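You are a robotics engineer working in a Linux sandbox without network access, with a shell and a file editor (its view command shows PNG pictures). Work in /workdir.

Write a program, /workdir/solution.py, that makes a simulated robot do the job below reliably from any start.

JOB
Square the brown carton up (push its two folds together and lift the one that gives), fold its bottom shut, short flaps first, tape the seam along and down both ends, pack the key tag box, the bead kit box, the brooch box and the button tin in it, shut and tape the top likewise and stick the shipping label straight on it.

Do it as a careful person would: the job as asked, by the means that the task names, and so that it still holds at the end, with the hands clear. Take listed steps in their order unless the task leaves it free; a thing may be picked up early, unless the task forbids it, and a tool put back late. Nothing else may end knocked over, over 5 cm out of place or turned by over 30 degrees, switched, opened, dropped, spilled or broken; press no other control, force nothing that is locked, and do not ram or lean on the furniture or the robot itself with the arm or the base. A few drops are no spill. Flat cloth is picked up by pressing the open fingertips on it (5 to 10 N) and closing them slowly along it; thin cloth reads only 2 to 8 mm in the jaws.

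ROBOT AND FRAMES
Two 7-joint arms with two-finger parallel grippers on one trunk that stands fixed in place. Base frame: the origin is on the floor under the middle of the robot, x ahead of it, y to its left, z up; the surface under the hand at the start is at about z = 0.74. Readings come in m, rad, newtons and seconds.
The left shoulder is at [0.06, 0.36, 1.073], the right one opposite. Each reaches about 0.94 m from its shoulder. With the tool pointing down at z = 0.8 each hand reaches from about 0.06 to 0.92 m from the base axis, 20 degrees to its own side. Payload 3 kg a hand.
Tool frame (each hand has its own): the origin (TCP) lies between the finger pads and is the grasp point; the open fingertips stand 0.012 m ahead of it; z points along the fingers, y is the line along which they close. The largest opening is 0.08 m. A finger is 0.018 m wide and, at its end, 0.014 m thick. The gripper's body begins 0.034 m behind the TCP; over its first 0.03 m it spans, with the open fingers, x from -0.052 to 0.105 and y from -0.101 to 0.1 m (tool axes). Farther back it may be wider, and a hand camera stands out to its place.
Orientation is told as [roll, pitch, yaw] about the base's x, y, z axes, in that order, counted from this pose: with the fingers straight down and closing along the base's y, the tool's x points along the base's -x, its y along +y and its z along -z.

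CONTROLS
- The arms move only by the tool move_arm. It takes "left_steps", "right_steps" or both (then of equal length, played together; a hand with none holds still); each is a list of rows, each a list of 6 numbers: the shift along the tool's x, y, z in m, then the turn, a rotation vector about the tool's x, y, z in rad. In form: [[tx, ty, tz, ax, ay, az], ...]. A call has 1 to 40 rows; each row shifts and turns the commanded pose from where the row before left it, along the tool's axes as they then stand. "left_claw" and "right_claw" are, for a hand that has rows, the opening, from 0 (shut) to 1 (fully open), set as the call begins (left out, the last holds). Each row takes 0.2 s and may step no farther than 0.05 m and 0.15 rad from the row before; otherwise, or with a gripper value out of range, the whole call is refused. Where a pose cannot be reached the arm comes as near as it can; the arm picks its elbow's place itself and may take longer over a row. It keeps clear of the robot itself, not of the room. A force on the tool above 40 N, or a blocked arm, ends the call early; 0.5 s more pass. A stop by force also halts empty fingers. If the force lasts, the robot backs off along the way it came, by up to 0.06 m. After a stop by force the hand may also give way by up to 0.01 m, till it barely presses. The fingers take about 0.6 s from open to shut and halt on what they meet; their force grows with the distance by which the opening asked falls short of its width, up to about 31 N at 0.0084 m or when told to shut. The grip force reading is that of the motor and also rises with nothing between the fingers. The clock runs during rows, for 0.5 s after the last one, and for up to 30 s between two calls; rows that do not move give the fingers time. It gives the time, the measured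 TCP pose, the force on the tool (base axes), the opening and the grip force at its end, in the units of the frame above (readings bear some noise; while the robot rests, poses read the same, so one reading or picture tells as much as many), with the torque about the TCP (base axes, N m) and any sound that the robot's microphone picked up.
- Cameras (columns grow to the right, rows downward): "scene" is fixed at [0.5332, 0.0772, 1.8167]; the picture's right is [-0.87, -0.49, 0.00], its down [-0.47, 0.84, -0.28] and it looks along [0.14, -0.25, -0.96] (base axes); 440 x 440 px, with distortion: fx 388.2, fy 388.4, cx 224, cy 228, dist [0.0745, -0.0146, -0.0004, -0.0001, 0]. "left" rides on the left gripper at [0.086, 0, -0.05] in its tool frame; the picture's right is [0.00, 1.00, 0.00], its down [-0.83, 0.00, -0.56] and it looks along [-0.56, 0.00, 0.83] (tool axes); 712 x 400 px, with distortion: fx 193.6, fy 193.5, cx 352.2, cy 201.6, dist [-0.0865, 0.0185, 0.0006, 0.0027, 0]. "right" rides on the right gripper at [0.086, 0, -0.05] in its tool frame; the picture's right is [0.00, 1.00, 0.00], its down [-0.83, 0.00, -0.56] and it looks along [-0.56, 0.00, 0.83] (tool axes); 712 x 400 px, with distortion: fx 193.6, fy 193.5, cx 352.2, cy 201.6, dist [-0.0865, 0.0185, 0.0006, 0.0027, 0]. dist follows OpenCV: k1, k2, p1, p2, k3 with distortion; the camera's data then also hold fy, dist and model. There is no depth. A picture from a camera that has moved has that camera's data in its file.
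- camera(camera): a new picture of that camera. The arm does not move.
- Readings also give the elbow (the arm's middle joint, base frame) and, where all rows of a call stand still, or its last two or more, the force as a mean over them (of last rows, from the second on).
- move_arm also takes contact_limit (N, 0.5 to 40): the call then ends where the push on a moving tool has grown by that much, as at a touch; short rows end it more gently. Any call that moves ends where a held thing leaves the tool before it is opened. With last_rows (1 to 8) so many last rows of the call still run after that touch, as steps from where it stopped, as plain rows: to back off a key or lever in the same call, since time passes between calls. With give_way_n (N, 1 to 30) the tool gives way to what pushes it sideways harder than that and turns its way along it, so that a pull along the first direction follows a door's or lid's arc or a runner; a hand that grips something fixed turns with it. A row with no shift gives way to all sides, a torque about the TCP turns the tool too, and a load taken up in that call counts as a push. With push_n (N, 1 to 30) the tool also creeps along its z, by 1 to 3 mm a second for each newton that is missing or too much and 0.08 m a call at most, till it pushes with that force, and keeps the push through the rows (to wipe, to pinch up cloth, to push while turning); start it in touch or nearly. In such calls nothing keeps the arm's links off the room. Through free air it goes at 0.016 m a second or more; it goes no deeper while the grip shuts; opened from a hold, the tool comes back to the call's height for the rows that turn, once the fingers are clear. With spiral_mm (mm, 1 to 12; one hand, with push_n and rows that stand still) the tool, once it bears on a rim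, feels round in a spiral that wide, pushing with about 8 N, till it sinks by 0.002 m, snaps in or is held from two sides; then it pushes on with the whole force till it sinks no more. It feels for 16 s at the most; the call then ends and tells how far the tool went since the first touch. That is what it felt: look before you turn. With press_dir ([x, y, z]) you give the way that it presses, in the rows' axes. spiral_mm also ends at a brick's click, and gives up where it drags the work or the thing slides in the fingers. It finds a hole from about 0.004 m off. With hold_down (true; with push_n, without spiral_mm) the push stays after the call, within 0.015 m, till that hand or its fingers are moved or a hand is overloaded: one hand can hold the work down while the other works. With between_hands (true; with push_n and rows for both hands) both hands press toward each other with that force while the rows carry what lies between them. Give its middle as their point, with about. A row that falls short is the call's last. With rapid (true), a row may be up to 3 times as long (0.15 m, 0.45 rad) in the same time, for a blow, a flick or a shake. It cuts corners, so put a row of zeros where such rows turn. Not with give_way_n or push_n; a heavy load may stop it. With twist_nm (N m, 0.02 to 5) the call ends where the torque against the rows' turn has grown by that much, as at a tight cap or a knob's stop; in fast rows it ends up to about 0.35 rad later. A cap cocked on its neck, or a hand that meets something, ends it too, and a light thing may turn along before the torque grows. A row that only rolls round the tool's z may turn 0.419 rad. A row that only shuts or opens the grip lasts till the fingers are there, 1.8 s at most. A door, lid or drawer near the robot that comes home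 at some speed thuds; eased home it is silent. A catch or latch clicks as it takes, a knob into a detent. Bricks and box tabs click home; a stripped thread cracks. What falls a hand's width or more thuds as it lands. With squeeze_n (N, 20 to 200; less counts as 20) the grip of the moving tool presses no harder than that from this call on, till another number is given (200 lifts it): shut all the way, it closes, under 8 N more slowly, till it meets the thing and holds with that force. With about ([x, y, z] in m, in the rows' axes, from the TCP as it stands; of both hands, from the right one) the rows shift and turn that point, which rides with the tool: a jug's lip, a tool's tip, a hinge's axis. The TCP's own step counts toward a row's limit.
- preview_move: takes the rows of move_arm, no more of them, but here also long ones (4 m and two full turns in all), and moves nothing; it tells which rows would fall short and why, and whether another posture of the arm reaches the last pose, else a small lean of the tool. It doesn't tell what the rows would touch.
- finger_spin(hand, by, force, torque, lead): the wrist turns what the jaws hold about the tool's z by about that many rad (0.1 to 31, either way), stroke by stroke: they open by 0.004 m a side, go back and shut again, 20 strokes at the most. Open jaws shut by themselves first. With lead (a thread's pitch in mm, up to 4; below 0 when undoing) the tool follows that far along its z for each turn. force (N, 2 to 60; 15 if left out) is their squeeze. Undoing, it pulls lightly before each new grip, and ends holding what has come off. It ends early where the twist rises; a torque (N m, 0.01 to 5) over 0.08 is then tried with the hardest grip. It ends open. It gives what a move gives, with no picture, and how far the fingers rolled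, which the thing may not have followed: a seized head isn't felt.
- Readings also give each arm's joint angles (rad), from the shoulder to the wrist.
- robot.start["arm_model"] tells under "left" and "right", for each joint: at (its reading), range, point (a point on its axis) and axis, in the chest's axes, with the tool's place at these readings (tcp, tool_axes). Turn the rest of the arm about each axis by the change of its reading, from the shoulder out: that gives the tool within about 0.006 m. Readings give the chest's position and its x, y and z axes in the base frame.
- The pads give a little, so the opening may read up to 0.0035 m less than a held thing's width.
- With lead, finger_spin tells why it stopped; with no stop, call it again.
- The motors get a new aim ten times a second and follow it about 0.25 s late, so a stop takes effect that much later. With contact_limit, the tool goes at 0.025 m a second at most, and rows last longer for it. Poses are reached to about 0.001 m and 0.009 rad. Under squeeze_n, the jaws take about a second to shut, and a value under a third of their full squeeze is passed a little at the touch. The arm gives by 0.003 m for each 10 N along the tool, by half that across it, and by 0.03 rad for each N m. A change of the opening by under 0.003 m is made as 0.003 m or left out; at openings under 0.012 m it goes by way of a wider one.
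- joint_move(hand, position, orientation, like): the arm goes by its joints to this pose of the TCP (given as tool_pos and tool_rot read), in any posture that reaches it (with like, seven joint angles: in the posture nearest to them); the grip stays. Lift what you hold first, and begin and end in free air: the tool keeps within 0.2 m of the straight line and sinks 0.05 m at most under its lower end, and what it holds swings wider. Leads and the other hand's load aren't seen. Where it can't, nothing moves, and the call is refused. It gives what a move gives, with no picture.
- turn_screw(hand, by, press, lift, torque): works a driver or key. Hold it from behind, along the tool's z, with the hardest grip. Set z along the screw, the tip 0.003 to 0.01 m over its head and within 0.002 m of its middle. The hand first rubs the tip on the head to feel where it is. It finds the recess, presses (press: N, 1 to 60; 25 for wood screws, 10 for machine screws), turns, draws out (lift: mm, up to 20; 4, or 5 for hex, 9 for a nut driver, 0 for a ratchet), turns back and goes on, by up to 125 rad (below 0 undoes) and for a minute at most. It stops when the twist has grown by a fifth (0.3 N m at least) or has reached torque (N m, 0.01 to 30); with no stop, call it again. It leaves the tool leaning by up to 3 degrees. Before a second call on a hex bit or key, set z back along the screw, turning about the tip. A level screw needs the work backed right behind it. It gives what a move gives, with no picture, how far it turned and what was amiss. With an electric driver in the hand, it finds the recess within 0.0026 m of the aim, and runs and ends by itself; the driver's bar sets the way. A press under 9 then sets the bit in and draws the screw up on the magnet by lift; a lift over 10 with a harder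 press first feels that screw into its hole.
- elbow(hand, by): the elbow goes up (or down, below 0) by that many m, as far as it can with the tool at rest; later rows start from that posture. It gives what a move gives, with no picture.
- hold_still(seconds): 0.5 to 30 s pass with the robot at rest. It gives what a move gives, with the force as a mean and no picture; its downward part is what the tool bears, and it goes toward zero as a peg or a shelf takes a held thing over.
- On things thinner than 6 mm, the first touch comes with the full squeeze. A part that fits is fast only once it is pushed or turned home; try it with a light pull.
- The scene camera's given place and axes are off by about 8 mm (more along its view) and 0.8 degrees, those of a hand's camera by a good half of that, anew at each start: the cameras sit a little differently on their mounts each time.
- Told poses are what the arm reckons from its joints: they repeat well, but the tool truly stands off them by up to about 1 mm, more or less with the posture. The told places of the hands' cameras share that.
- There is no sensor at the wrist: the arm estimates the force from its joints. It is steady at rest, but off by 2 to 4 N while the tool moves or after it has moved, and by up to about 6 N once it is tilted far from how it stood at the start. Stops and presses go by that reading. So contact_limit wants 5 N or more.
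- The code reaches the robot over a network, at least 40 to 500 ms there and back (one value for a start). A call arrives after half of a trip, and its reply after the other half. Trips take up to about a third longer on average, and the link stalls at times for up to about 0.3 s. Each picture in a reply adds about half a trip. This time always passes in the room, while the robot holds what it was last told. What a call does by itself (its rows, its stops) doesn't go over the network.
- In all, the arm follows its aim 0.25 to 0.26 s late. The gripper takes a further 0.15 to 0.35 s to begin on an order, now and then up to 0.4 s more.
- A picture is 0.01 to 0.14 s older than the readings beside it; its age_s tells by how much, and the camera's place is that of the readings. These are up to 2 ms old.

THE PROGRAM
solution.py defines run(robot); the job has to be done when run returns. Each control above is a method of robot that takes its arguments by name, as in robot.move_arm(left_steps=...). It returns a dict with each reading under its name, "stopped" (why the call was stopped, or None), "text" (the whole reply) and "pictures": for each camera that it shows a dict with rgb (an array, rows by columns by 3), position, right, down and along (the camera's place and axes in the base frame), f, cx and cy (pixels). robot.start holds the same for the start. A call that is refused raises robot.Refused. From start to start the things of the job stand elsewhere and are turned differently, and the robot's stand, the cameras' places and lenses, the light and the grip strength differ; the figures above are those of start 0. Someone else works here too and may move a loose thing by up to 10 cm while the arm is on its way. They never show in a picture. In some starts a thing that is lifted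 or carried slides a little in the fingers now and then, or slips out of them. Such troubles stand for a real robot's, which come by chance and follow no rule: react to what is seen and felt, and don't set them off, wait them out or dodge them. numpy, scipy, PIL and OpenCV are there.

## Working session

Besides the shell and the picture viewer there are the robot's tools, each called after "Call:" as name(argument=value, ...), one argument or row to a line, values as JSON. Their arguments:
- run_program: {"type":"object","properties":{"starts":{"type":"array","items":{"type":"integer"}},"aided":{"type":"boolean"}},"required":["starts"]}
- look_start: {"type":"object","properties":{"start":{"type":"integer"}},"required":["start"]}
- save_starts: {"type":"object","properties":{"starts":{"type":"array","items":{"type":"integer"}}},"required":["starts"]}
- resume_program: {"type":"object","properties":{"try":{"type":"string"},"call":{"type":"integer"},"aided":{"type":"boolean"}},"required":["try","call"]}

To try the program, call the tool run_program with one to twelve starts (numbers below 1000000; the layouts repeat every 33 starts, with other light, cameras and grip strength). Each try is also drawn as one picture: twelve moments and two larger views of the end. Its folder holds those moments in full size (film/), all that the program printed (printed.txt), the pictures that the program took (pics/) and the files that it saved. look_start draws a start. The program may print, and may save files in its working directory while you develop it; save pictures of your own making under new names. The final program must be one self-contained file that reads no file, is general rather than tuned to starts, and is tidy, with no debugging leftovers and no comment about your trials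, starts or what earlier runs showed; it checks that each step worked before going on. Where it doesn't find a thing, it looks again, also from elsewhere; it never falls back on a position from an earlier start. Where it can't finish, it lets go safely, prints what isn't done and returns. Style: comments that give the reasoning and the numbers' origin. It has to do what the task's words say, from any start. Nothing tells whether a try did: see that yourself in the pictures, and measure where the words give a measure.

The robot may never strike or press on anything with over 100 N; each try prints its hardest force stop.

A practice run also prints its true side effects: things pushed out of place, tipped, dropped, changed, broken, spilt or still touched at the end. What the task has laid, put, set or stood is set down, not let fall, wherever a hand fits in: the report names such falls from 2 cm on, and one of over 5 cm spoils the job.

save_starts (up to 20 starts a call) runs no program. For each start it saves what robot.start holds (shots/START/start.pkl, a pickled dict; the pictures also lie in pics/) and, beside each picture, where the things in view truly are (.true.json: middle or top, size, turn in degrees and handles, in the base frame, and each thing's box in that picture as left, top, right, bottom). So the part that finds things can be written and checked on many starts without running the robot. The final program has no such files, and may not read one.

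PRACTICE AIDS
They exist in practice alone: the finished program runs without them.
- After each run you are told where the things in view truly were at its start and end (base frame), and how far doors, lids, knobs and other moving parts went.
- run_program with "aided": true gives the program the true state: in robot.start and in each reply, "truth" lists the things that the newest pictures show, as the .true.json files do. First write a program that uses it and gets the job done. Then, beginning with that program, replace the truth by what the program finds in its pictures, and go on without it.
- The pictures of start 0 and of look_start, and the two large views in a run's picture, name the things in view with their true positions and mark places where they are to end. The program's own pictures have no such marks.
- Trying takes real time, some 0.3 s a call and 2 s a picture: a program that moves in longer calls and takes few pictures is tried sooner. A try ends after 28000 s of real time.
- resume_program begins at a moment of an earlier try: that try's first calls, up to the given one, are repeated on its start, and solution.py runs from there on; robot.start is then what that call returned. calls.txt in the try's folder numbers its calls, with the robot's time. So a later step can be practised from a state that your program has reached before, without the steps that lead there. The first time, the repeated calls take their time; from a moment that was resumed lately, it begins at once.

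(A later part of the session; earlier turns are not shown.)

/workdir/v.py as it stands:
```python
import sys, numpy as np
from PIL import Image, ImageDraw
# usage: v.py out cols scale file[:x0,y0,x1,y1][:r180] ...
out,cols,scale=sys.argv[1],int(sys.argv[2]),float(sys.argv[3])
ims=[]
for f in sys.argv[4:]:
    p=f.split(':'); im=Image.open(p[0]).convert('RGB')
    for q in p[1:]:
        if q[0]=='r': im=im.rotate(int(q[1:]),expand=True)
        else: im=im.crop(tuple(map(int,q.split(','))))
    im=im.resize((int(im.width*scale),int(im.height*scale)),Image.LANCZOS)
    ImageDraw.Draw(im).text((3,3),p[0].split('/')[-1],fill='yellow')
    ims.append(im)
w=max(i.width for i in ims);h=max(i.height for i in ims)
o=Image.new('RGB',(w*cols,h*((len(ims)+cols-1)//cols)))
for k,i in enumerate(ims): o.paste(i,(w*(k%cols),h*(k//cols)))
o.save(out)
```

```bash
cd /workdir && cat src/c_poses.py
```

```text
# ---------------------------------------------------------------- the things, and how the hands meet them
# The flat carton's frame lies on the table under its middle: x runs from the fold that gives when it
# is lifted to the other fold, y toward the top flaps. The box's frame lies in its middle: x runs
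# along the seam toward the right hand, z toward the flaps that are up. Sizes are the things' own.

LEN, WID, HGT, FLAP, CARD = 0.22, 0.15, 0.101, 0.075, 0.0035
END, SIDE, TOP = LEN / 2 + CARD, WID / 2 + CARD, HGT / 2 + CARD     # outer faces, from the box's middle
ON_FLAPS, ON_BOTTOM = TABLE + FLAP + HGT / 2, TABLE + 0.052         # heights of the standing box's middle
FLAPS = {'right': (1, 0), 'left': (-1, 0), 'far': (0, 1), 'near': (0, -1)}      # outward, in the box's frame
WORK_YAW, TAPE_YAW, LABEL_YAW = -87, -53, -38       # headings of the seam at which the arms have most freedom
# Each of the goods has its colour and its half sizes; the fingers close along its y.
GOODS = {'bead kit box': ('purple', vec(0.0425, 0.024, 0.017)), 'brooch box': ('pink', vec(0.025, 0.03, 0.016)),
         'key tag box': ('green', vec(0.045, 0.0225, 0.014)), 'button tin': ('yellow', vec(0.0255, 0.0255, 0.014))}
LABEL, LABEL_HEIGHT = vec(0.057, 0.038), TABLE + 0.075      # its half sizes, and where it lies on the feeder
LABEL_GOAL, SLANTS = pose((0, -0.034, TOP)), (0, -12, 12, -25)      # on one long flap, as the leaflet shows it
SPIN_RANGE, DRAG_RANGE = (-124, -30), (-105, -45)      # headings that the line between the hands may have
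TIP = vec(-0.009, 0, 0.012)             # the fingertips' edge on the side away from the camera
FINGERTIP = vec(0, 0, 0.012)
OUTWARD = {'left': -1, 'right': 1}      # each hand's side, along the carton's x


def together(stages):
    """Turns a list of poses for both hands into a path for each hand."""
    return {hand: [stage[hand] for stage in stages] for hand in stages[0]}


def rolled(frame, angle):
    return frame @ pose(rotation=turn((1, 0, 0), angle))


def leaning(lean, camera):
    """The fingers down and by `lean` toward the level direction `camera`, on which side the camera is."""
    return axes(vec(*camera, 0) * sind(lean) - UP * cosd(lean), vec(*camera, 0) * cosd(lean) + UP * sind(lean))


def drag_pose(hand, frame, reach, height):
    """Shut fingertips `height` over the flat carton, `reach` to their side of the frame."""
    end = OUTWARD[hand]
    return frame @ placed((end * reach, 0, 2 * CARD + height), leaning(0, (end, 0)), FINGERTIP)


def fold_poses(flat, angle, press, rise=0., down=0.):
    """The hands on the two folds when the tube is open by `angle` and its lower wall rises by `rise`
    toward the left. They press `press` into the folds, and the right hand `down` along its wall."""
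    span = LEN + 0.002
    foot = vec(span / 2 - WID / 2 * cosd(min(angle, 90)), 0, CARD)      # keeps the tube's middle in place
    wall = vec(cosd(angle - rise), 0, sind(angle - rise))
    left_fold = foot + span * vec(-cosd(rise), 0, sind(rise))
    right_fold = foot + (WID - down) * wall
    # The left hand leans back before the rising wall, but keeps its camera higher than the goods. In the
    # end the wall lies against the hand's body, 0.043 m beside and 0.057 m behind the fingertips.
    back = np.clip(angle - 50, 0, 20)
    height = 0.018 * sind(back) + np.interp(angle, (45, 70), (0, 0.012))
    slope = cosd(angle) / sind(angle) if angle > 45 else 1.
    body = (height + 0.043 * sind(back) + 0.057 * cosd(back)) * slope - 0.043 * cosd(back) + 0.057 * sind(back)
    left = left_fold + vec(press - CARD * sind(angle) + min(height * slope, body), 0, height - CARD)
    # The right hand leans over the tube and hooks its fingers round the fold, to push it down as well.
    over = np.interp(angle, (35, 75), (0, 44))
    lap = np.interp(angle, (40, 70), (CARD, 0.009))
    right = right_fold + vec(CARD * sind(angle) - press, 0, 0.6 * CARD * sind(over))
    return {'left': flat @ placed(left, leaning(-back, (-1, 0)), TIP),
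            'right': flat @ placed(right, leaning(over, (1, 0)), TIP - (0, 0, lap))}


def clamp_pose(hand, box, along, press, near):
    """A hand with its open fingertips end-on against its end wall, `along` from the middle toward the box's z,
    where its camera is. Set across the wall's width, the four fingertips also hold the tube square. They
    slip if they lean much, so the wrist is only 10 degrees higher and `near` degrees nearer to the robot."""
    end, camera = OUTWARD[hand], box[:3, 2]
    lean = camera @ (10 * UP + near * np.cross(box[:3, 0], UP))
    # At 0.04 m from the middle, the hand's body clears the table while the box lies on its side.
    point = at(box, (end * (END - press + 0.009 * abs(sind(lean))), 0.04, along))
    return placed(point, axes(-end * cosd(lean) * box[:3, 0] - sind(lean) * camera, camera), FINGERTIP)


def roll_paths(hand, box, goal, along):
    """A hand's ways of clamping the box, taking it up, round its seam by a quarter turn and down to `goal`."""
    high = TABLE + np.hypot(SIDE, HGT / 2 + FLAP) + 0.025
    first, last = raised(box, high - box[2, 3]), raised(goal, high - goal[2, 3])
    way = [box] + [blend(first, last, share) for share in sweep(0, 1, 1 / 9)] + [goal]
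    return [[clamp_pose(hand, box, along, -0.025, near)] + [clamp_pose(hand, T, along, 0.006, near) for T in way]
            + [clamp_pose(hand, goal, along, -0.02, near)] for near in (-8, 0, 8)]


def on_flap(flap, angle, radius):
    """The point of the box that lies `radius` from a flap's crease when that is folded in by `angle`."""
    outward = vec(*FLAPS[flap], 0)
    crease = outward * (END - CARD / 2, SIDE - CARD / 2, 0) + UP * HGT / 2
    return crease + radius * (UP * cosd(angle) - outward * sind(angle))


def flap_pose(box, flap, angle, radius=FLAP + 0.0005, beside=0.):
    """The right hand's fingertips on the outside of a flap that is folded by `angle`: `radius` from its crease
    and then `beside` outward. They press down by 0.003 m, which is 8 N and keeps the light box in place."""
    outward = vec(*FLAPS[flap], 0)
    face = outward * cosd(angle) + UP * sind(angle)
    point = on_flap(flap, angle, radius) + face * CARD / 2 + outward * beside - UP * 0.003
    if outward[0]:
        # Leaning so, the hand with its camera fits between the upright long flaps down to 0.02 m under the rim.
        return box @ placed(point + (0, 0.013, -CARD), leaning(24, (0, 1)), TIP)
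    # A lean lifts the camera over the far flap, which is folded first.
    return box @ placed(point, leaning(15 if flap == 'near' else 0, (0, 1)), FINGERTIP)


def brace_pose(box, height):
    """The right hand's open fingertips `height` over the edge of the upright right flap, leaning out of the way."""
    return box @ placed(on_flap('right', 0, FLAP + height), leaning(-22, (1, 0)), FINGERTIP)


def opening_pose(box, angle):
    """The left hand's fingertips as they draw the near flap outward to `angle` (below 0): first by its edge,
    pressing on it, and farther round with their own edge on its inner face."""
    radius = np.interp(angle, (-115, -85, -50, 0), (0.068, 0.07, FLAP - 0.002, FLAP + 0.0005))
    lift = 0.009 * max(0., -cosd(angle) / sind(-angle)) if angle < -90 else 0.
    return box @ placed(on_flap('near', angle, radius) + (-0.062, 0, lift - 0.003), leaning(0, (0, -1)), FINGERTIP)


def raising_pose(box, angle, radius=0.064):
    """The left hand's fingertips outside the near flap, leaning so that they can get under it."""
    return box @ placed(on_flap('near', angle, radius), turn(UP, -40) @ leaning(-30, (0, -1)), FINGERTIP)


def spin_pose(hand, frame, reach):
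    """A hand with its open fingers against the wall that lies `reach` to its side of the frame. Only their
    flat sides grip, so the right hand stands upright; the left one leans out, to leave the wrists room."""
    end = OUTWARD[hand]
    lean, roll, depth = (2, 8, 0.022) if hand == 'right' else (-25, 20, 0.03)
    return frame @ placed((end * reach, 0, TOP - depth), turn((1, 0, 0), roll) @ leaning(lean, (end, 0)), TIP)


def hold_pose(box, height):
    """The left hand with one finger on each long flap, leaning away from where the gun comes."""
    return box @ placed((-0.09, 0, TOP + height), leaning(45, (1, 0)), TIP)


# The gun's frame lies in its middle: x from the handle to the roller, z up while it lies on the table.
# It is taken next to the roll, where the roller has the least leverage on the grip.
GUN_GRIP = pose((-0.04, -0.0165, 0), leaning(28, (1, 0)))
ROLLER, ROLLER_RADIUS, GUN_MIDDLE = vec(0.141, -0.05, 0), 0.012, 0.029
ROLL, ROLL_RADIUS = vec(0.038, 0.007, 0), 0.055


def gun_pose(box, x, z, lean):
    """The gun with its roller's rim x beyond the box's end and z over its top, and its handle `lean` ahead."""
    rotation = axes((0, -1, 0), (sind(lean), 0, -cosd(lean)))
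    return box @ placed((END + ROLLER_RADIUS + x, 0, TOP + ROLLER_RADIUS + z), rotation, ROLLER)


def tape_way(box):
    """The gun's way: down beside the end wall, up it, round the corner without touching it, along the seam
    to beyond its middle, and up till the tape parts. The leans keep the roll off the box and the table."""
    return [gun_pose(box, *stage) for stage in (
        (0.04, 0.07, -56), (0.012, -0.064, -56), (0.006, -0.012, -56), (0, 0.01, -35), (-0.024, 0.008, -10),
        (-0.14, 0, -10), (-0.095, 0.11, -20))]


def packing_pose(box, y, height):
    """Where one of the goods lies across the box, with its middle at that y and that height over the table."""
    return box @ level(0, y, TABLE + height - box[2, 3], 90)


def pinch_pose(frame, x, z, pitch, slant):
    """Shut fingertips, one over the other, at x and z of a label's frame (x runs toward the end that isn't held).
    Their pads slope down by `pitch`. Turning them in their own plane, by `slant`, doesn't bend the label."""
    ahead = vec(cosd(pitch), 0, -sind(pitch)) * cosd(slant) + (0, sind(slant), 0)
    return frame @ placed((x, 0, z), axes(ahead, (0, 1, 0)), FINGERTIP)


def peel_path(label, slant):
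    """The lower finger goes under the end that the feeder holds out; from the fourth pose on the label is drawn up.
    The pitch lets the hand's body clear the table."""
    return [pinch_pose(label, x, z, 42, slant) for x, z in (
        (-0.09, 0.13), (-0.09, 0.05), (-0.06, 0.013), (-0.038, 0.01), (-0.035, 0.02), (-0.02, 0.06), (-0.02, 0.14))]


def lay_path(goal, slant):
    """The label hangs at 50 degrees. Its free end is set down first, and the rest follows on an arc round it.
    The last two poses take the fingers away."""
    arc = [(LABEL[0] - 0.096 * cosd(angle), 0.096 * sind(angle), 42) for angle in (50, 42, 34, 26)]
    path = [pinch_pose(goal, *stage, slant)
            for stage in arc + [(-0.034, 0.028, 48), (-0.036, 0.019, 55), (-0.07, 0.02, 55), (-0.15, 0.1, 55)]]
    return [raised(path[0], 0.06), raised(path[0], 0.01)] + path


def rub_pose(frame, x, z):
    """The right hand's open fingertips across a label that lies at that frame, leaning away from the left hand."""
    return frame @ placed((x, 0, z), leaning(-20, (1, 0)), (0.009, 0, 0.012))


def grasp_pose(name, spin, offset, depth, lean=0., tilt=0.):
    """The left hand on one of the goods, in its frame: `offset` from its middle toward the camera, with the
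    fingertips `depth` under its top."""
    rotation = turn((1, 0, 0), tilt) @ leaning(lean, (-1, 0))
    return level(0, 0, 0, spin) @ pose((-offset, 0, GOODS[name][1][2] + FINGERTIP[2] - depth), rotation)


def view_pose(target, azimuth, distance=0.42, lean=20):
    """A hand whose camera looks at the target from that far, toward `azimuth`. The target is 12 degrees over
    the picture's middle, where the fingers don't hide it."""
    ahead = vec(cosd(azimuth), sind(azimuth), 0)
    eye = target - distance * (ahead * sind(lean + 22) - UP * cosd(lean + 22))
    return placed(eye, leaning(-lean, -ahead[:2]), (0.086, 0, -0.05))


def hand_points(opening):
    """Points on the outside of fingers, body, camera and wrist, in the tool's frame."""
    fingers = [(x, side * (opening / 2 + y), z) for x in (-0.01, 0.01) for side in (-1, 1)
               for y, z in ((0, 0.012), (0.014, 0.012), (0.02, -0.01), (0.026, -0.03))]
    body = [(x, y, z) for x, z in ((-0.032, -0.034), (0.032, -0.034), (-0.032, -0.1), (0.032, -0.1))
            for y in sweep(-0.1, 0.1, 0.025)]
    camera = [(x, y, z) for x, z in ((-0.052, -0.045), (0.065, -0.056), (0.101, -0.056), (0.11, -0.075))
              for y in (-0.025, 0, 0.025)]
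    wrist = [(0.05 * cosd(a), 0.05 * sind(a), z) for a in range(0, 360, 45) for z in (-0.13, -0.19, -0.25)]
    return np.array(fingers + body + camera + wrist)


def hand_boxes(tools):
    """Body, camera and wrist of a hand at these poses, with the 0.01 m that the robot keeps its arms apart."""
    return [(T @ pose((x, 0, z)), half) for T in tools for x, z, half in (
        (0, -0.067, (0.045, 0.11, 0.045)), (0.05, -0.075, (0.07, 0.035, 0.035)), (0, -0.18, (0.06, 0.06, 0.09)))]


def clearance(points, things):
    """How far the points keep from things that are given as boxes, by their frames and half sizes."""
    return min(np.min((np.abs(at(inv(frame), points)) - half).max(-1)) for frame, half in things)


def work_points():
    """Points of hands, carton and tape roll where they come near the table, for work at the origin."""
    flat, upright, low = (level(0, 0, z, WORK_YAW) for z in (TABLE, ON_FLAPS, ON_BOTTOM))
    lying = rolled(raised(flat, SIDE), 90)
    tools = [T for angle in (0, 45, 90) for T in fold_poses(flat, angle, -0.012).values()]
    for hand in HANDS:
        tools += [clamp_pose(hand, box, along, press, 0) for press in (-0.025, 0.006) for box, along in
                  ((lying, 0.035), (lying, -0.02), (rolled(upright, 180), -0.02), (low, 0.035))]
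        tools += [spin_pose(hand, level(0, 0, ON_BOTTOM, yaw), END + 0.025) for yaw in sweep(*SPIN_RANGE, 15)]
    return np.vstack([at(T, hand_points(0.04)) for T in tools] + [flat_points(flat)]
                     + [drum(flat, 0, np.hypot(END, SIDE) + 0.01, 0.001)]
                     + [drum(gun, ROLL, ROLL_RADIUS, 0.03) for gun in tape_way(level(0, 0, ON_BOTTOM, TAPE_YAW))[:2]])


def flat_points(flat):
    return at(flat, [(x, y, 0.005) for x in sweep(-0.187, 0.187, 0.04) for y in sweep(-0.126, 0.126, 0.04)])
```

```bash
cd /workdir && cat src/d_eyes.py
```

```text
# ---------------------------------------------------------------- seeing
# A colour is told by its tint: the logarithms of red over green and of blue over green, less the table's.
# That takes out shade and the camera's colour cast. The tints below were measured on the things.

TINTS = {'table': (0, 0), 'white': (0.125, -0.13), 'brown': (0.34, -0.445), 'green': (-0.15, -0.23),
         'purple': (0.29, 0.23), 'pink': (0.45, 0.01), 'yellow': (0.23, -0.545), 'red': (1.13, -0.23),
         'orange': (0.58, -1.12)}
CELL = 0.005
GRID = np.stack(np.meshgrid(np.arange(0.3, 1.1, CELL), np.arange(-0.85, 0.6, CELL), indexing='ij'), -1)
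PADS = vec(0, 0.0325, 0.1018)           # the middle between the open fingers' pads in a rightly set camera's frame
CUBE = np.array([(x, y, z) for x in (-1, 1) for y in (-1, 1) for z in (-1, 1)])


def block(frame, middle, half):
    return at(frame, middle + CUBE * half)


def drum(frame, middle, radius, half):
    return at(frame, [middle + vec(radius * cosd(a), radius * sind(a), z) for a in range(0, 360, 15)
                      for z in (-half, half)])


def carton_shape(box, skew=0., upper=(0, 0, 0, 0), lower=(0, 0, 0, 0)):
    """The walls and flaps, with the end walls turned by `skew` and the flaps folded in by those angles."""
    panels, across = [], vec(sind(skew), cosd(skew), 0)
    for (x, y), *folds in zip(FLAPS.values(), upper, lower):
        middle = vec(x * (END - CARD / 2), 0, 0) + y * (SIDE - CARD / 2) * across
        along, half = (across, SIDE) if x else (vec(1, 0, 0), END)
        outward = np.cross(along, UP) * (x or -y)
        panels.append(block(box @ pose(middle, axes(UP, along)), 0, (half, CARD / 2, HGT / 2)))
        for fold, up in zip(folds, (UP, -UP)):
            flap = pose(middle + up * HGT / 2, axes(up * cosd(fold) - outward * sind(fold), along))
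            panels.append(block(box @ flap, UP * FLAP / 2, (half - CARD, CARD / 2, FLAP / 2)))
    return panels


def flat_shape(flat):
    """The walls, and the flaps, which are a little narrower. It rests 2 degrees open, which lifts the right fold."""
    fold, crease, gap = (LEN + WID) / 2, (LEN - WID) / 2, WID * sind(2)
    return [at(flat, [(x, y, z) for y in (-half, half) for x, z in (
        (-fold - beyond, 0), (-fold - beyond, 2 * CARD), (-crease, 2 * CARD + gap), (fold + beyond, 2 * CARD + gap),
        (fold + beyond, gap), (crease, 0))]) for beyond, half in ((0.002, HGT / 2), (-0.001, HGT / 2 + FLAP))]


def gun_shape(gun):
    return [block(gun, vec(-0.0865, -0.0165, 0), (0.0665, 0.011, 0.014)),
            drum(gun, ROLL, ROLL_RADIUS, 0.025)]


class View:
    """A picture from a hand's camera."""

    def __init__(self, hand, picture, mounts, table=None):
        self.hand, self.mounts, self.found = hand, mounts, {}
        self.told = pose(picture['position'], axes(picture['along'], picture['right']))
        self.focal, self.middle = vec(picture['f'], picture['fy']), vec(picture['cx'], picture['cy'])
        self.lens = picture['dist']
        logs = np.log(cv2.GaussianBlur(np.asarray(picture['rgb'], np.float32), (0, 0), 0.7) + 4)
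        colours = np.dstack([logs[..., 0] - logs[..., 1], logs[..., 2] - logs[..., 1], logs.mean(2)])
        if table is None:
            # The table is the bluest of what fills much of the middle of the work area.
            seen = self.read(colours, self.pixels(np.insert(GRID[52:110, 50:250], 2, TABLE, 2))).reshape(-1, 3)
            seen = seen[np.isfinite(seen[:, 0])]
            table = np.median(seen[seen[:, 1] - seen[:, 0] > np.median(seen[:, 1] - seen[:, 0])], 0)
        self.table, self.tint, self.light = table, (colours - table)[..., :2], np.exp(colours[..., 2] - table[2])

    def bearings(self, points, mounts=None):
        """Where the points lie on a plane 1 m before the camera."""
        mount = (mounts or self.mounts)[self.hand]
        local = at(inv(self.told @ placed(PADS + mount[:3], Rotation.from_rotvec(mount[3:]).as_matrix(), PADS)), points)
        return local[..., :2] / np.maximum(local[..., 2:], 1e-3)

    def pixels(self, points, mounts=None):
        x, y = np.moveaxis(self.bearings(points, mounts), -1, 0)
        k1, k2, p1, p2, k3 = self.lens
        r2 = x * x + y * y
        gain = 1 + r2 * (k1 + r2 * (k2 + r2 * k3))
        return self.middle + self.focal * np.stack([x * gain + 2 * p1 * x * y + p2 * (r2 + 2 * x * x),
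                                                    y * gain + 2 * p2 * x * y + p1 * (r2 + 2 * y * y)], -1)

    @staticmethod
    def read(image, pixels):
        """The image's values at a table of pixels; not a number outside it."""
        return cv2.remap(np.asarray(image, np.float32), np.clip(pixels, -9, 9999).astype(np.float32), None,
                         cv2.INTER_LINEAR, borderValue=(np.nan,) * 4)

    def shows(self, colour):
        """Where the picture is nearer to that colour than to any other."""
        if not self.found:
            nearest = np.argmin([((self.tint - tint) ** 2).sum(2) for tint in TINTS.values()], 0)
            self.found = {name: nearest == i for i, name in enumerate(TINTS)}
            # Black has any tint. It is told from shade by being less than half as bright as things near it.
            self.found['black'] = self.light < 0.42 * ndimage.maximum_filter(self.light, 41)
        return self.found[colour]

    def toward(self, *colours):
        """How far each pixel lies on the way from the table's colour to one of those."""
        return np.max([self.tint @ vec(*TINTS[name]) / np.sum(np.square(TINTS[name])) for name in colours], 0)

    def outline(self, solids):
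        """Points on the outline of convex solids, as weights of their corners, and the outward directions."""
        corners, first = np.vstack(solids), np.cumsum([0] + [len(solid) for solid in solids])
        plane = self.bearings(corners) * self.focal
        hulls = [n + cv2.convexHull(plane[n:m].astype(np.float32), returnPoints=False)[:, 0]
                 for n, m in zip(first, first[1:])]
        begin, end = np.concatenate(hulls), np.concatenate([np.roll(hull, -1) for hull in hulls])
        lengths = np.linalg.norm(plane[end] - plane[begin], axis=1) + 1e-9
        outward = (plane[end] - plane[begin])[:, ::-1] * (1, -1) / lengths[:, None]
        counts = np.minimum(np.round(lengths / 4), 60).astype(int)
        edge = np.repeat(np.arange(len(begin)), counts)
        share = ((np.arange(len(edge)) - np.repeat(np.cumsum(counts) - counts, counts) + 0.5) / counts[edge])[:, None]
        ends = np.eye(len(corners))[begin[edge]], np.eye(len(corners))[end[edge]]
        weights = (1 - share) * ends[0] + share * ends[1]
        # A point is on the outline if the place 1.5 pixels outside it lies in no solid.
        beyond = (self.bearings(weights @ corners) * self.focal + 1.5 * outward[edge]) @ outward.T
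        beyond -= (plane[begin] * outward).sum(1)
        free = (np.maximum.reduceat(beyond, np.cumsum([0] + [len(hull) for hull in hulls[:-1]]), 1) > 0).all(1)
        way = self.pixels((weights + 0.01 * (ends[1] - ends[0])) @ corners) - self.pixels(weights @ corners)
        return weights[free], (way[:, ::-1] * (1, -1) / np.linalg.norm(way + 1e-12, axis=1)[:, None])[free]

    def edges(self, solids, evidence, reach):
        """Seeks the edge, where `evidence` falls from 1 to 0, within `reach` steps of each outline point. A step
        is a pixel, or 0.002 m where that is more. Gives the points' weights, their outward steps, by how many
        of those the edges lie out, and how many were sought."""
        weights, outward = self.outline(solids)
        if not len(weights):
            return weights, outward, np.zeros(0), 0
        points, steps = weights @ np.vstack(solids), np.arange(-reach - 3, reach + 4)
        zoom = np.maximum(1, 0.002 * self.focal[0] / np.linalg.norm(points - self.told[:3, 3], axis=1))[:, None]
        profile = self.read(evidence, self.pixels(points)[:, None] + (outward * zoom)[:, None] * steps[:, None])
        stretch = np.lib.stride_tricks.sliding_window_view(profile, 6, 1)
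        inner, here, after, outer = stretch[..., :3].max(2), stretch[..., 2], stretch[..., 3], stretch[..., 3:].min(2)
        half = (inner + outer) / 2
        crossing = (inner > 0.65) & (here >= half) & (after < half) & (outer < 0.3 * np.maximum(inner, 1))
        offsets = np.where(crossing, steps[2:-3] + (here - half) / np.where(crossing, here - after, 1), np.inf)
        offsets = offsets[np.arange(len(offsets)), np.abs(offsets).argmin(1)]
        hit = np.isfinite(offsets)
        return weights[hit], (outward / zoom)[hit], offsets[hit], np.isfinite(profile[:, reach + 3]).sum()


def fit(views, evidence, shape, guess, doubt, reaches=(16, 10, 6, 4, 3, 2), calibrate=False):
    """Changes the numbers `guess`, each uncertain by its `doubt`, till the outline of shape(numbers) lies on the
    edges in the views. Gives the numbers and the share of the outline that lies within a pixel of an edge.
    One more number is fitted, the fringe that blur adds to an outline, and on demand the cameras' mounts."""
    mounts, count = views[0].mounts, len(guess)
    if calibrate:
        guess, doubt = np.r_[(guess, *mounts.values())], np.r_[doubt, np.tile(np.repeat((0.0002, 0.006), 3), 2)]
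    guess, doubt = np.r_[guess, 0], np.r_[doubt, 0.2]
    numbers, support = guess, 0.

    def mounted(trial):
        return dict(zip(HANDS, trial[count:-1].reshape(2, 6))) if calibrate else mounts

    def outwardness(trial):
        corners = np.vstack(shape(trial[:count]))
        return trial[-1] + np.concatenate([(view.pixels(weights @ corners, mounted(trial)) * outward).sum(1)
                                           for view, (weights, outward, _, _) in zip(views, found)])

    for reach in reaches:
        solids = shape(numbers[:count])
        found = [view.edges(solids, image, reach) for view, image in zip(views, evidence)]
        offsets, before = np.concatenate([edges[2] for edges in found]) - numbers[-1], outwardness(numbers)
        if len(offsets) < 8:
            return numbers[:count], 0.
        slopes = np.column_stack([(outwardness(numbers + step) - before) * 100 for step in np.diag(doubt / 100)])
        change = np.zeros(len(numbers))
        for _ in range(6):
            # Edges far off the outline belong to something else, and weigh little.
            weighted = slopes.T / (1 + ((offsets - slopes @ change) / (reach / 4)) ** 2)
            change = np.linalg.solve(weighted @ slopes + np.eye(len(numbers)),
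                                     weighted @ offsets - (numbers - guess) / doubt)
        numbers = numbers + change * doubt
        mounts.update(mounted(numbers))
        support = np.sum(np.abs(offsets - slopes @ change) < 1) / sum(edges[3] for edges in found)
    return numbers[:count], support


def best_fit(views, evidence, shape, guesses, doubt):
    tried = [fit(views, evidence, shape, guess, doubt, (16, 8, 4, 2)) for guess in guesses]
    return fit(views, evidence, shape, max(tried, key=lambda result: result[1])[0], doubt, (4, 3, 2))


def share_of(views, colours, height):
    """For each place of GRID at that height, the share of the views that show one of the colours there."""
    layers = []
    for view in views:
        pixels = view.pixels(np.insert(GRID, 2, height, 2))
        aside, down = np.moveaxis((pixels - view.middle) / view.focal, -1, 0)
        hidden = (down > 0.28) & (np.abs(aside) > 0.28) | (down > 0.8)      # by the open fingers, by the hand
        hidden |= np.linalg.norm(GRID - view.told[:2, 3], axis=2) > 0.65     # too far off to tell
        layers.append(np.where(hidden, np.nan, view.read(np.any([view.shows(name) for name in colours], 0), pixels)))
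    return np.nansum(layers, 0) / np.maximum(np.isfinite(layers).sum(0), 1)


def camera_shift(views):
    """How far the camera of these views sits off its told place. What is dark in all of them is the pads of the
    open fingers, 0.08 m apart; their inner and upper edges give the middle between them."""
    light, view, corners = np.max([view.light for view in views], 0), views[0], []
    for side in (-1, 1):
        left, top = (view.middle + (88 * side - 42, 35)).astype(int)
        window = light[top:top + 100, left:left + 85]
        rows, columns = np.nonzero(largest(ndimage.binary_opening(window < 1.45 * np.percentile(window, 6), iterations=2)))
        corners.append((left + side * (side * columns).min(), top + rows.min()))
    rays = cv2.undistortPoints(((corners - view.middle) / view.focal)[:, None], np.eye(3), np.array(view.lens))[:, 0]
    shift = PADS - 0.08 / (rays[1, 0] - rays[0, 0]) * np.r_[rays.mean(0), 1]
    return shift if np.linalg.norm(shift) < 0.018 and abs(rays[1, 1] - rays[0, 1]) < 0.02 else np.zeros(3)


def largest(mask):
    parts = ndimage.label(mask)[0]
    return parts == np.bincount(parts[mask], minlength=2)[1:].argmax() + 1


def find_table(views):
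    """The places of GRID on the table."""
    bare = largest(ndimage.binary_opening(share_of(views, ['table'], TABLE) > 0.45, iterations=3))
    hull = cv2.convexHull(np.argwhere(bare)[:, ::-1].astype(np.int32))
    return cv2.fillConvexPoly(np.zeros(bare.shape, np.uint8), hull, 1) > 0


def find_leaflet(views, table):
    """The room that the leaflet takes, as a box, if there is one. All views agree on white along its foot."""
    white = (share_of(views, ['white'], TABLE) > 0.75) & ndimage.binary_erosion(table, iterations=4)
    foot = GRID[ndimage.binary_opening(white, np.ones((2, 20)))]        # longer than any label on the goods
    if not len(foot):
        return []
    low, high = foot.min(0), foot.max(0)
    frame = pose((low[0], (low[1] + high[1]) / 2, TABLE), turn((0, 1, 0), 15))      # it leans back
    return [(frame @ pose((0.15, 0, 0.2)), (0.15, (high[1] - low[1]) / 2, 0.25))]


def patches(views, colour, height, size):
    return ndimage.gaussian_filter(share_of(views, [colour], height), 0.4 * size / CELL)


def peaks(score, region):
    """The two or three places that score best in the region or up to 0.04 m outside it."""
    tops = (score == ndimage.maximum_filter(score, 15)) & ndimage.binary_dilation(region, iterations=8)
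    best = np.argsort(-score[tops])[:3]
    return [place for place, value in zip(GRID[tops][best], score[tops][best]) if value >= 0.2 * score[tops].max()]


def located(views, evidence, shape, height, guesses, least, calibrate=False):
    """The level pose at that height in which a rigid shape fits the views, or None if it has less support than
    `least`. Many views agree less well than one, but they don't agree by chance either, so less is asked of them."""
    def placed_shape(numbers):
        return shape(level(*numbers[:2], height, numbers[2]))
    if not guesses:
        return None
    numbers, support = best_fit(views, evidence, placed_shape, guesses, (0.03, 0.03, 20))
    if calibrate and support > 0.1:
        numbers, support = fit(views, evidence, placed_shape, numbers, (0.03, 0.03, 20), calibrate=True)
    return level(*numbers[:2], height, numbers[2]) if support >= least / len(views) ** 0.25 else None


def find_flat(views, table, calibrate=False):
    evidence = [view.toward('brown') for view in views]
    places = peaks(patches(views, 'brown', TABLE + 0.01, 0.25), table)[:1]
    flat = located(views, evidence, flat_shape, TABLE,
                   [(*place, yaw) for place in places for yaw in range(-180, 0, 15)], 0.15)
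    if flat is None:
        return None

    # The dark slits between the upper flaps lie a short wall's width from the fold that gives.
    def slit_light(frame):
        points = at(frame, [[((WID - LEN) / 2 + x, y, 0.012) for x in sweep(-0.008, 0.008, 0.001)]
                            for y in (-0.11, -0.09, -0.07, 0.07, 0.09, 0.11)])
        lines = np.vstack([view.read(view.light, view.pixels(points)) for view in views])
        return np.nanmean(lines.min(1) / lines.max(1))
    flat = min((flat, flat @ level(0, 0, 0, 180)), key=slit_light)
    return located(views, evidence, flat_shape, TABLE, [(*flat[:2, 3], heading(flat[:3, 0]))], 0.3, calibrate)


def find_good(views, table, name):
    colour, half = GOODS[name]
    places = peaks(patches(views, colour, TABLE + 1.6 * half[2], 2 * half[0]), table)
    if name == 'button tin':
        # The tin's side mirrors the table; only the yellow paper on its lid stands out.
        return located(views, [view.toward(colour) for view in views],
                       lambda tin: [drum(tin, UP * half[2], 0.0235, 0.0003)], TABLE + half[2],
                       [(*place, 0) for place in places], 0.6)
    return located(views, [np.linalg.norm(view.tint, axis=2) / 0.24 for view in views],
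                   lambda good: [block(good, 0, half)], TABLE + half[2],
                   [(*place, yaw) for place in places for yaw in range(-90, 90, 20)], 0.6)


def find_gun(views, table):
    rolls = peaks(patches(views, 'orange', TABLE + 0.04, 0.11) * patches(views, 'red', TABLE + 0.055, 0.07), table)
    guesses = [(*(roll - (turn(UP, yaw) @ ROLL)[:2]), yaw) for roll in rolls[:1] for yaw in range(-180, 180, 15)]
    return located(views, [1.3 * view.toward('red', 'orange') for view in views], gun_shape, TABLE + GUN_MIDDLE,
                   guesses, 0.42)


def find_label(views, table):
    """The label on its feeder, with x running away from the robot: the feeder holds the near end out."""
    blank, dark = patches(views, 'white', LABEL_HEIGHT, 0.05), patches(views, 'black', LABEL_HEIGHT, 0.11)
    places = peaks(blank ** 3 * dark ** 1.5, table)
    # Closing the print up leaves a blank sheet, and the feeder has a third of the paper's brightness.
    sheets = [ndimage.grey_closing(view.light, 3) for view in views]
    evidence = [(sheet / ndimage.maximum_filter(sheet, 15) - 0.33) / 0.67 for sheet in sheets]
    return located(views, evidence, lambda frame: [block(frame, 0, (*LABEL, 0.0002))], LABEL_HEIGHT,
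                   [(*place, yaw) for place in places for yaw in range(-75, 90, 15)], 0.5)


def find_carton(views, frame_of, guess, upper, lower):
    """The squared-up carton near the level pose `guess`; frame_of(level pose, skew) gives the box's frame.
    Gives the level pose, the skew and the upper flaps' angles, or None."""
    def shape(numbers):
        return carton_shape(frame_of(level(*numbers[:2], guess[2, 3], numbers[2]), numbers[3]), numbers[3],
                            numbers[4:], lower)
    evidence, doubt = [view.toward('brown') for view in views], (0.03, 0.03, 15, 8, 5, 5, 5, 5)
    first = np.r_[guess[:2, 3], heading(guess[:3, 0]), 0, upper]
    numbers, support = fit(views, evidence, shape, first, doubt)
    if support < 0.4:
        shifts = [(x, y, 0, 0, 0, 0, 0, 0) for x in sweep(-0.1, 0.1, 0.05) for y in sweep(-0.1, 0.1, 0.05)]
        numbers, support = best_fit(views, evidence, shape, first + np.array(shifts), doubt)
    return (level(*numbers[:2], guess[2, 3], numbers[2]), numbers[3], numbers[4:]) if support >= 0.3 else None
```

```bash
cd /workdir && cat mk.sh lg.sh dev/hooks.py dev/drive.py dev/q2.py dev/trace.py; nproc; ls runs | tail -5
```

```text
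#!/bin/bash
# mk.sh [last step] [run_dir step] [extra dev file]: builds a development solution.py
cd /workdir
python3 - "$@" <<'PY'
import sys,glob,base64,zlib,pickle,ast
a=sys.argv[1:]; last=int(a[0]) if a else 99; state=''
if len(a)>2:
    f=glob.glob('runs/%s*/state_%02d.pkl'%(a[1],int(a[2])))[0]; raw=open(f,'rb').read(); state=base64.b64encode(zlib.compress(raw)).decode()
    print('resume',f.split('/')[1],'call',pickle.loads(raw)['n'])
s=''.join(open(f).read() for f in sorted(glob.glob('src/*.py'))+['dev/hooks.py','dev/drive.py']+a[3:])+'LAST=%d\nSTATE=%r\n'%(last,state)
ast.parse(s); open('solution.py','w').write(s)
PY
#!/bin/bash
# lg.sh [start] [grep pattern] [width]
N=$(ls /workdir/runs | sort | tail -1 | cut -d_ -f1)
for R in /workdir/runs/${N}_start${1:-*}; do echo "== $R"; grep -E "${2:-.}" $R/log.txt | cut -c1-${3:-190}; done; date
import pickle, json, time
LOG=open('log.txt','a')
def fmt(x):
    if isinstance(x,np.ndarray): return '['+' '.join(('%.4f'%v).rstrip('0').rstrip('.') for v in x.ravel())+']'
    if isinstance(x,float): return '%.4g'%x
    return str(x)
def log(*a):
    print(*[fmt(x) for x in a],file=LOG); LOG.flush()
class Proxy:
    """logs each call"""
    def __init__(s,robot,base=0):
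        s.r=robot; s.start=robot.start; s.Refused=robot.Refused; s.n=base; s.k=0; s.truth={}; s.fresh=[]; s.note(robot.start); s.quiet=False
    def note(s,r):
        if r.get('truth') is not None:
            s.fresh=[t['name'].replace('brown carton ','') for t in r['truth']]
            for n,t in zip(s.fresh,r['truth']): s.truth[n]=t
    def __getattr__(s,name):
        def f(**kw):
            try: r=getattr(s.r,name)(**kw)
            except s.Refused as e:
                log('  REFUSED',name,str(e)[:200]); s.n+=1; raise
            s.n+=1
            if name=='camera': s.k+=1; s.note(r); return r
            if name=='preview_move': return r
            hs=[h for h in HANDS if h+'_steps' in kw or kw.get('hand')==h]
            out='#%d t%.0f %s'%(s.n,r['time_s'],'' if name=='move_arm' else name)
            for h in hs:
                out+=' %s %s F%s w%.4f'%(h[0].upper(),fmt(np.round(r[h+'_tool_pos'],3)),fmt(np.round(r[h+'_contact_force'],1)),r[h+'_width'])
                if name=='joint_move': out+=' q'+fmt(np.round(r[h+'_joint angles'],2))
            extra=[l for l in r['text'].split('\n') if l and not l.startswith(('time_s','left','right','chest','stops so far'))]
            log(out,('>> '+' | '.join(extra)[:200]) if extra else '')
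            return r
        return f
    def tell(s,c='scene',tag=''):
        s.camera(camera=c); T=s.truth; out=[]
        for n in s.fresh:
            if 'now' in T[n]: out.append('%s=%.0f'%(''.join(w[0] for w in n.split()),T[n]['now']))
        out.sort()
        for n in ('brown carton','red tape gun'):
            if n in s.fresh: out.append('%s %s yaw %s tilt %s'%(n.split()[-1],T[n]['centre'],T[n]['yaw'],T[n]['tilt']))
        log('  TRUTH#%d'%s.n,tag,' '.join(out))
import base64, zlib, traceback, sys
P=None; RECORD=[]; SUP=[0]; USE_TRUTH=True
def _wrapfit():
    global fit
    f=fit
    def g(*a,**k):
        r=f(*a,**k); SUP[0]=r[1]; return r
    fit=g
_wrapfit()
_picture=Job.picture
def picture(self,hand):
    v=_picture(self,hand); v.n=P.n; v.k=P.k-1; v.truth={n:P.truth[n] for n in P.fresh}; return v
Job.picture=picture
def seen_truth(views):
    T={}
    for v in views: T.update(getattr(v,'truth',{}))
    return T
def record(name,views,args,res):
    RECORD.append(dict(name=name,ordinals=[getattr(v,'k',0) for v in views],pics=[(getattr(v,'n',0),v.hand) for v in views],mounts={h:m.copy() for h,m in views[0].mounts.items()},tables={v.hand:v.table for v in views},args=args,res=res,truth=seen_truth(views)))
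    pickle.dump(RECORD,open('record.pkl','wb'))
def errtext(F,c,yaw,per):
    if F is None: return 'NONE s%.2f'%SUP[0]
    return 'e %.1f %.1f %.1f s%.2f'%(*(1000*(F[:2,3]-np.array(c[:2]))),wrap(heading(F[:3,0])-yaw,per),SUP[0])
def rigid(fname,truthof):
    f=globals()[fname]
    def g(views,table,*a,**k):
        F=f(views,table,*a,**k); t=truthof(seen_truth(views),*a); record(fname,views,(a,k),F)
        log('  SEE#%d'%P.n,fname[5:],*a,'at',None if F is None else np.round(np.r_[F[:2,3],heading(F[:3,0])],3),errtext(F,*t) if t else 's%.2f'%SUP[0])
        return F
    globals()[fname]=g
def t_flat(T):
    if 'brown carton' in T: t=T['brown carton']; return at(level(*t['centre'],t['yaw']),(0.075,0,0)),t['yaw'],360
def t_named(n,add=0,per=360):
    return lambda T:(T[n]['centre'],T[n]['yaw']+add,per) if n in T else None
rigid('find_flat',t_flat); rigid('find_gun',t_named('red tape gun')); rigid('find_label',t_named('shipping label',90))
rigid('find_good',lambda T,n:t_named(n,90*('brooch' in n),180 if 'tin' not in n else 1e-3)(T))
def t_box(T,guess):
    c={n:np.array(T[n]['centre']) for n in ('brown carton','back wall','left wall','right wall') if n in T}
    if 'brown carton' in c and 'back wall' in c: m=(c['brown carton']+c['back wall'])/2
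    elif 'left wall' in c and 'right wall' in c: m=(c['left wall']+c['right wall'])/2
    else: return None
    u=np.array(T['back wall']['pivot'])-c['back wall'] if 'back wall' in T else turn(UP,T['brown carton']['yaw'])[:,0] if 'brown carton' in T else c['right wall']-c['left wall']
    g=heading(guess[:3,0]); B=level(*m,g+wrap(heading(u)-g,180)); fl={}
    for n,t in T.items():
        if n.endswith('flap'):
            p=at(inv(B),t['pivot'])
            if p[2]>0.03: fl[max(FLAPS,key=lambda f:np.dot(FLAPS[f],p[:2]/(END,SIDE)))]=t['now']
    walls=[T[n]['now'] for n in ('left wall','back wall','right wall') if n in T]
    return B,[fl.get(f,np.nan) for f in FLAPS],walls
_find_carton=find_carton
def find_carton(views,frame_of,guess,upper,lower):
    res=_find_carton(views,frame_of,guess,upper,lower); t=t_box(seen_truth(views),guess); lying=frame_of(guess,0)[2,2]<0.5
    record('find_carton',views,(lying,guess,np.array(upper),lower),res)
    out='NONE s%.2f'%SUP[0] if res is None else 'at %s skew %.0f flaps %s'%(fmt(np.round(np.r_[res[0][:2,3],heading(res[0][:3,0])],3)),res[1],fmt(np.round(res[2])))
    if t:
        B,fl,walls=t; out+=' '+errtext(None if res is None else res[0],B[:3,3],heading(B[:3,0]),180)+' true z%.3f %s walls %s'%(B[2,3],fmt(np.round(fl)),fmt(np.round(walls)))
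        if USE_TRUTH:
            good=level(*B[:2,3],guess[2,3],heading(B[:3,0]))
            if res is None or distance(res[0],good)>0.004 or angle_between(res[0],good)>3: out+=' USED TRUTH'; res=(good,0,np.array(upper,float))
            if not lying: res=(res[0],res[1],np.where(np.isfinite(fl),fl,upper))
    elif res is not None: out+=' s%.2f'%SUP[0]
    log('  SEE#%d'%P.n,'tube' if lying else 'box',out)
    return res
def save_state(job,k):
    d={n:v for n,v in job.__dict__.items() if n not in ('robot','arms','first_views')}
    pickle.dump(dict(job=d,tables=[v.table for v in job.first_views],aim=job.arms.aim,now={k:v for k,v in job.arms.now.items() if k not in('pictures','truth')},n=P.n,step=k),open('state_%02d.pkl'%k,'wb'))
def run(robot):
    global P
    S=pickle.loads(zlib.decompress(base64.b64decode(STATE))) if STATE else None
    P=Proxy(robot,S['n'] if S else 0)
    if S:
        job=Job.__new__(Job); job.__dict__.update(S['job']); job.robot=P; job.__dict__.setdefault('leaflet',[]); P.start=S['now']; job.arms=Arms(P); job.arms.aim=S['aim']; job.arms.fixtures=job.fixtures() if S['step'] else []
        job.first_views=[type('V',(),dict(table=t)) for t in S['tables']]
    else: job=Job(P)
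    for k,(name,step) in enumerate(job.steps()):
        if S and k<S['step'] or k>LAST: continue
        save_state(job,k); log('STEP',k,name,'call',P.n,'t%.0f'%job.arms.now['time_s'],'site',job.site)
        try: step()
        except Exception as e:
            log('FAILED',name,repr(e)[:200],' < '.join('%s:%d'%(f.name,f.lineno) for f in traceback.extract_tb(e.__traceback__)[::-1][:5])); print('FAILED',name,repr(e)[:150])
            for c in ('scene','left','right'): P.tell(c)
            return
        if k==0: log('  mounts',*[np.round(m*(1e3,1e3,1e3,57.3,57.3,57.3),2) for m in job.mounts.values()],'front %.3f'%job.front,*[np.round(np.r_[at(F,(-.15,0,-.2))[:2],h[1]],3) for F,h in job.leaflet])
    save_state(job,min(k,LAST)+1); log('DONE t%.0f'%job.arms.now['time_s'])
def labline(tag):
    for c in ('left','right'): P.camera(camera=c)
    t=P.truth.get('shipping label'); log('  LABEL#%d'%P.n,tag,{k:t[k] for k in ('centre','yaw','tilt','foot_top_z')} if t else None)
_sl=Job.stick_label
def stick_label(self):
    m=self.arms.move
    def move(paths,**k):
        try: return m(paths,**k)
        finally:
            if k.get('step',1)<=0.02 and len(paths)==1: labline('')
    self.arms.move=move
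    _sl(self); self.arms.move=m
    self.measure_box(); labline('end')
    for by in (-50,):
        self.spin(by)
    self.look({'right':view_pose(at(self.box,(END,0,0)),90,0.22,35),'left':view_pose(at(self.box,(-END,0,0)),-90,0.22,35)})
Job.stick_label=stick_label
def boxline(cam):
    P.camera(camera=cam); T={n:P.truth[n] for n in P.fresh}; t=t_box(T,level(0,0,0,-87))
    return 'no box' if not t else 'box %s flaps %s walls %s'%(fmt(np.round(np.r_[t[0][:3,3],heading(t[0][:3,0])],3)),fmt(np.round(t[1])),fmt(np.round(t[2][:1])))
def traced(name,cam='scene'):
    f=getattr(Job,name)
    def g(self,*a,**k):
        m=self.arms.move
        def move(*a,**k):
            try: return m(*a,**k)
            finally: log('    T',boxline(cam))
        self.arms.move=move
        try: return f(self,*a,**k)
        finally: self.arms.move=m
    setattr(Job,name,g)
2
101_start0
102_start0
103_start0
104_start0
105_start0
```

```bash
cd /workdir && R=runs/105_start0/pics; ls $R | tail -12; python3 v.py tmp/a.png 2 1.0 $R/816_left.png $R/853_left.png $R/875_right.png $R/876_left.png
```

```text
855_left.json
855_left.png
856_right.json
856_right.png
869_left.json
869_left.png
870_right.json
870_right.png
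875_right.json
875_right.png
876_left.json
876_left.png
```

View /workdir/tmp/a.png

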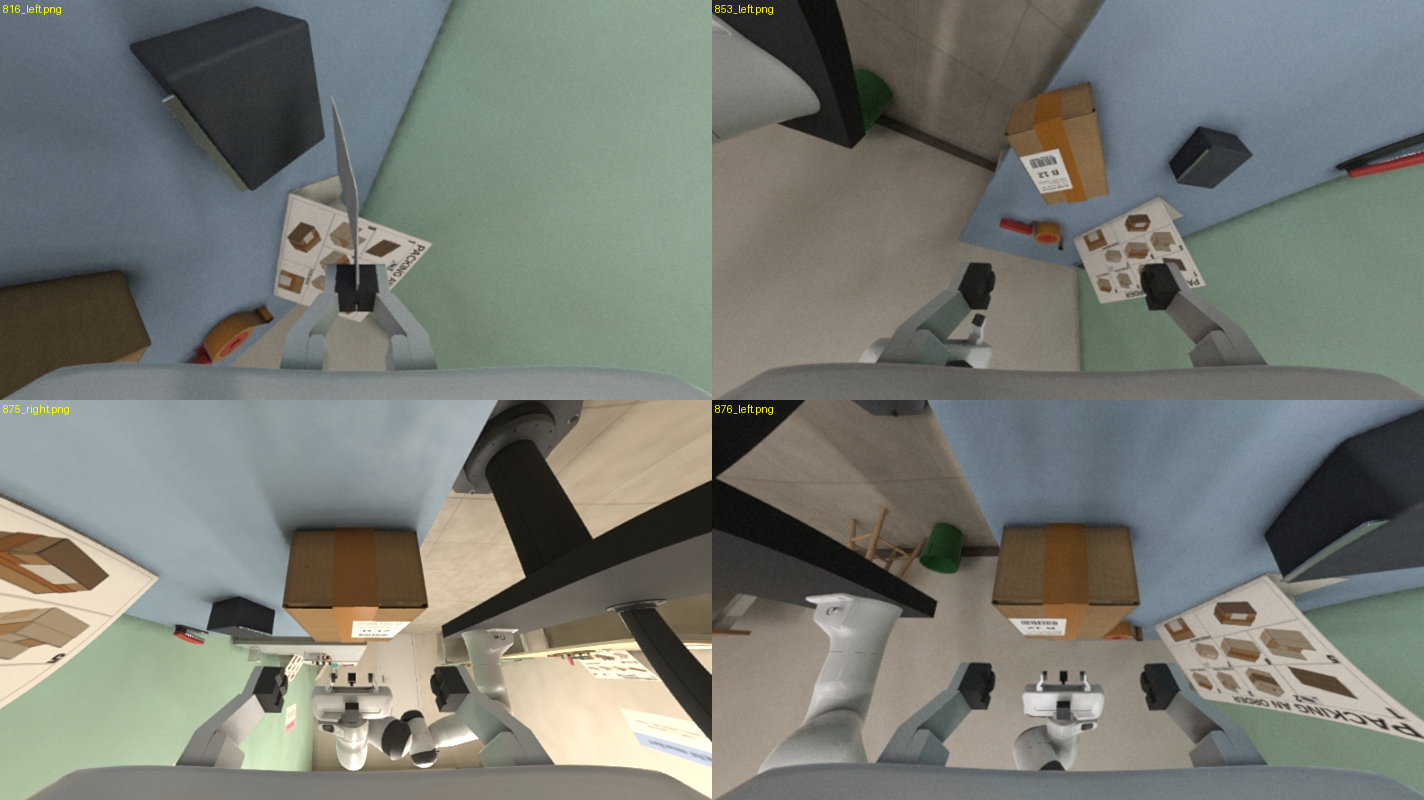

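```bash
cd /workdir && R=runs/105_start0/pics; python3 v.py tmp/a.png 3 3.0 $R/875_right.png:270,110,440,260 $R/876_left.png:270,110,440,260 $R/853_left.png:260,70,430,220
```

```text
(no output)
```

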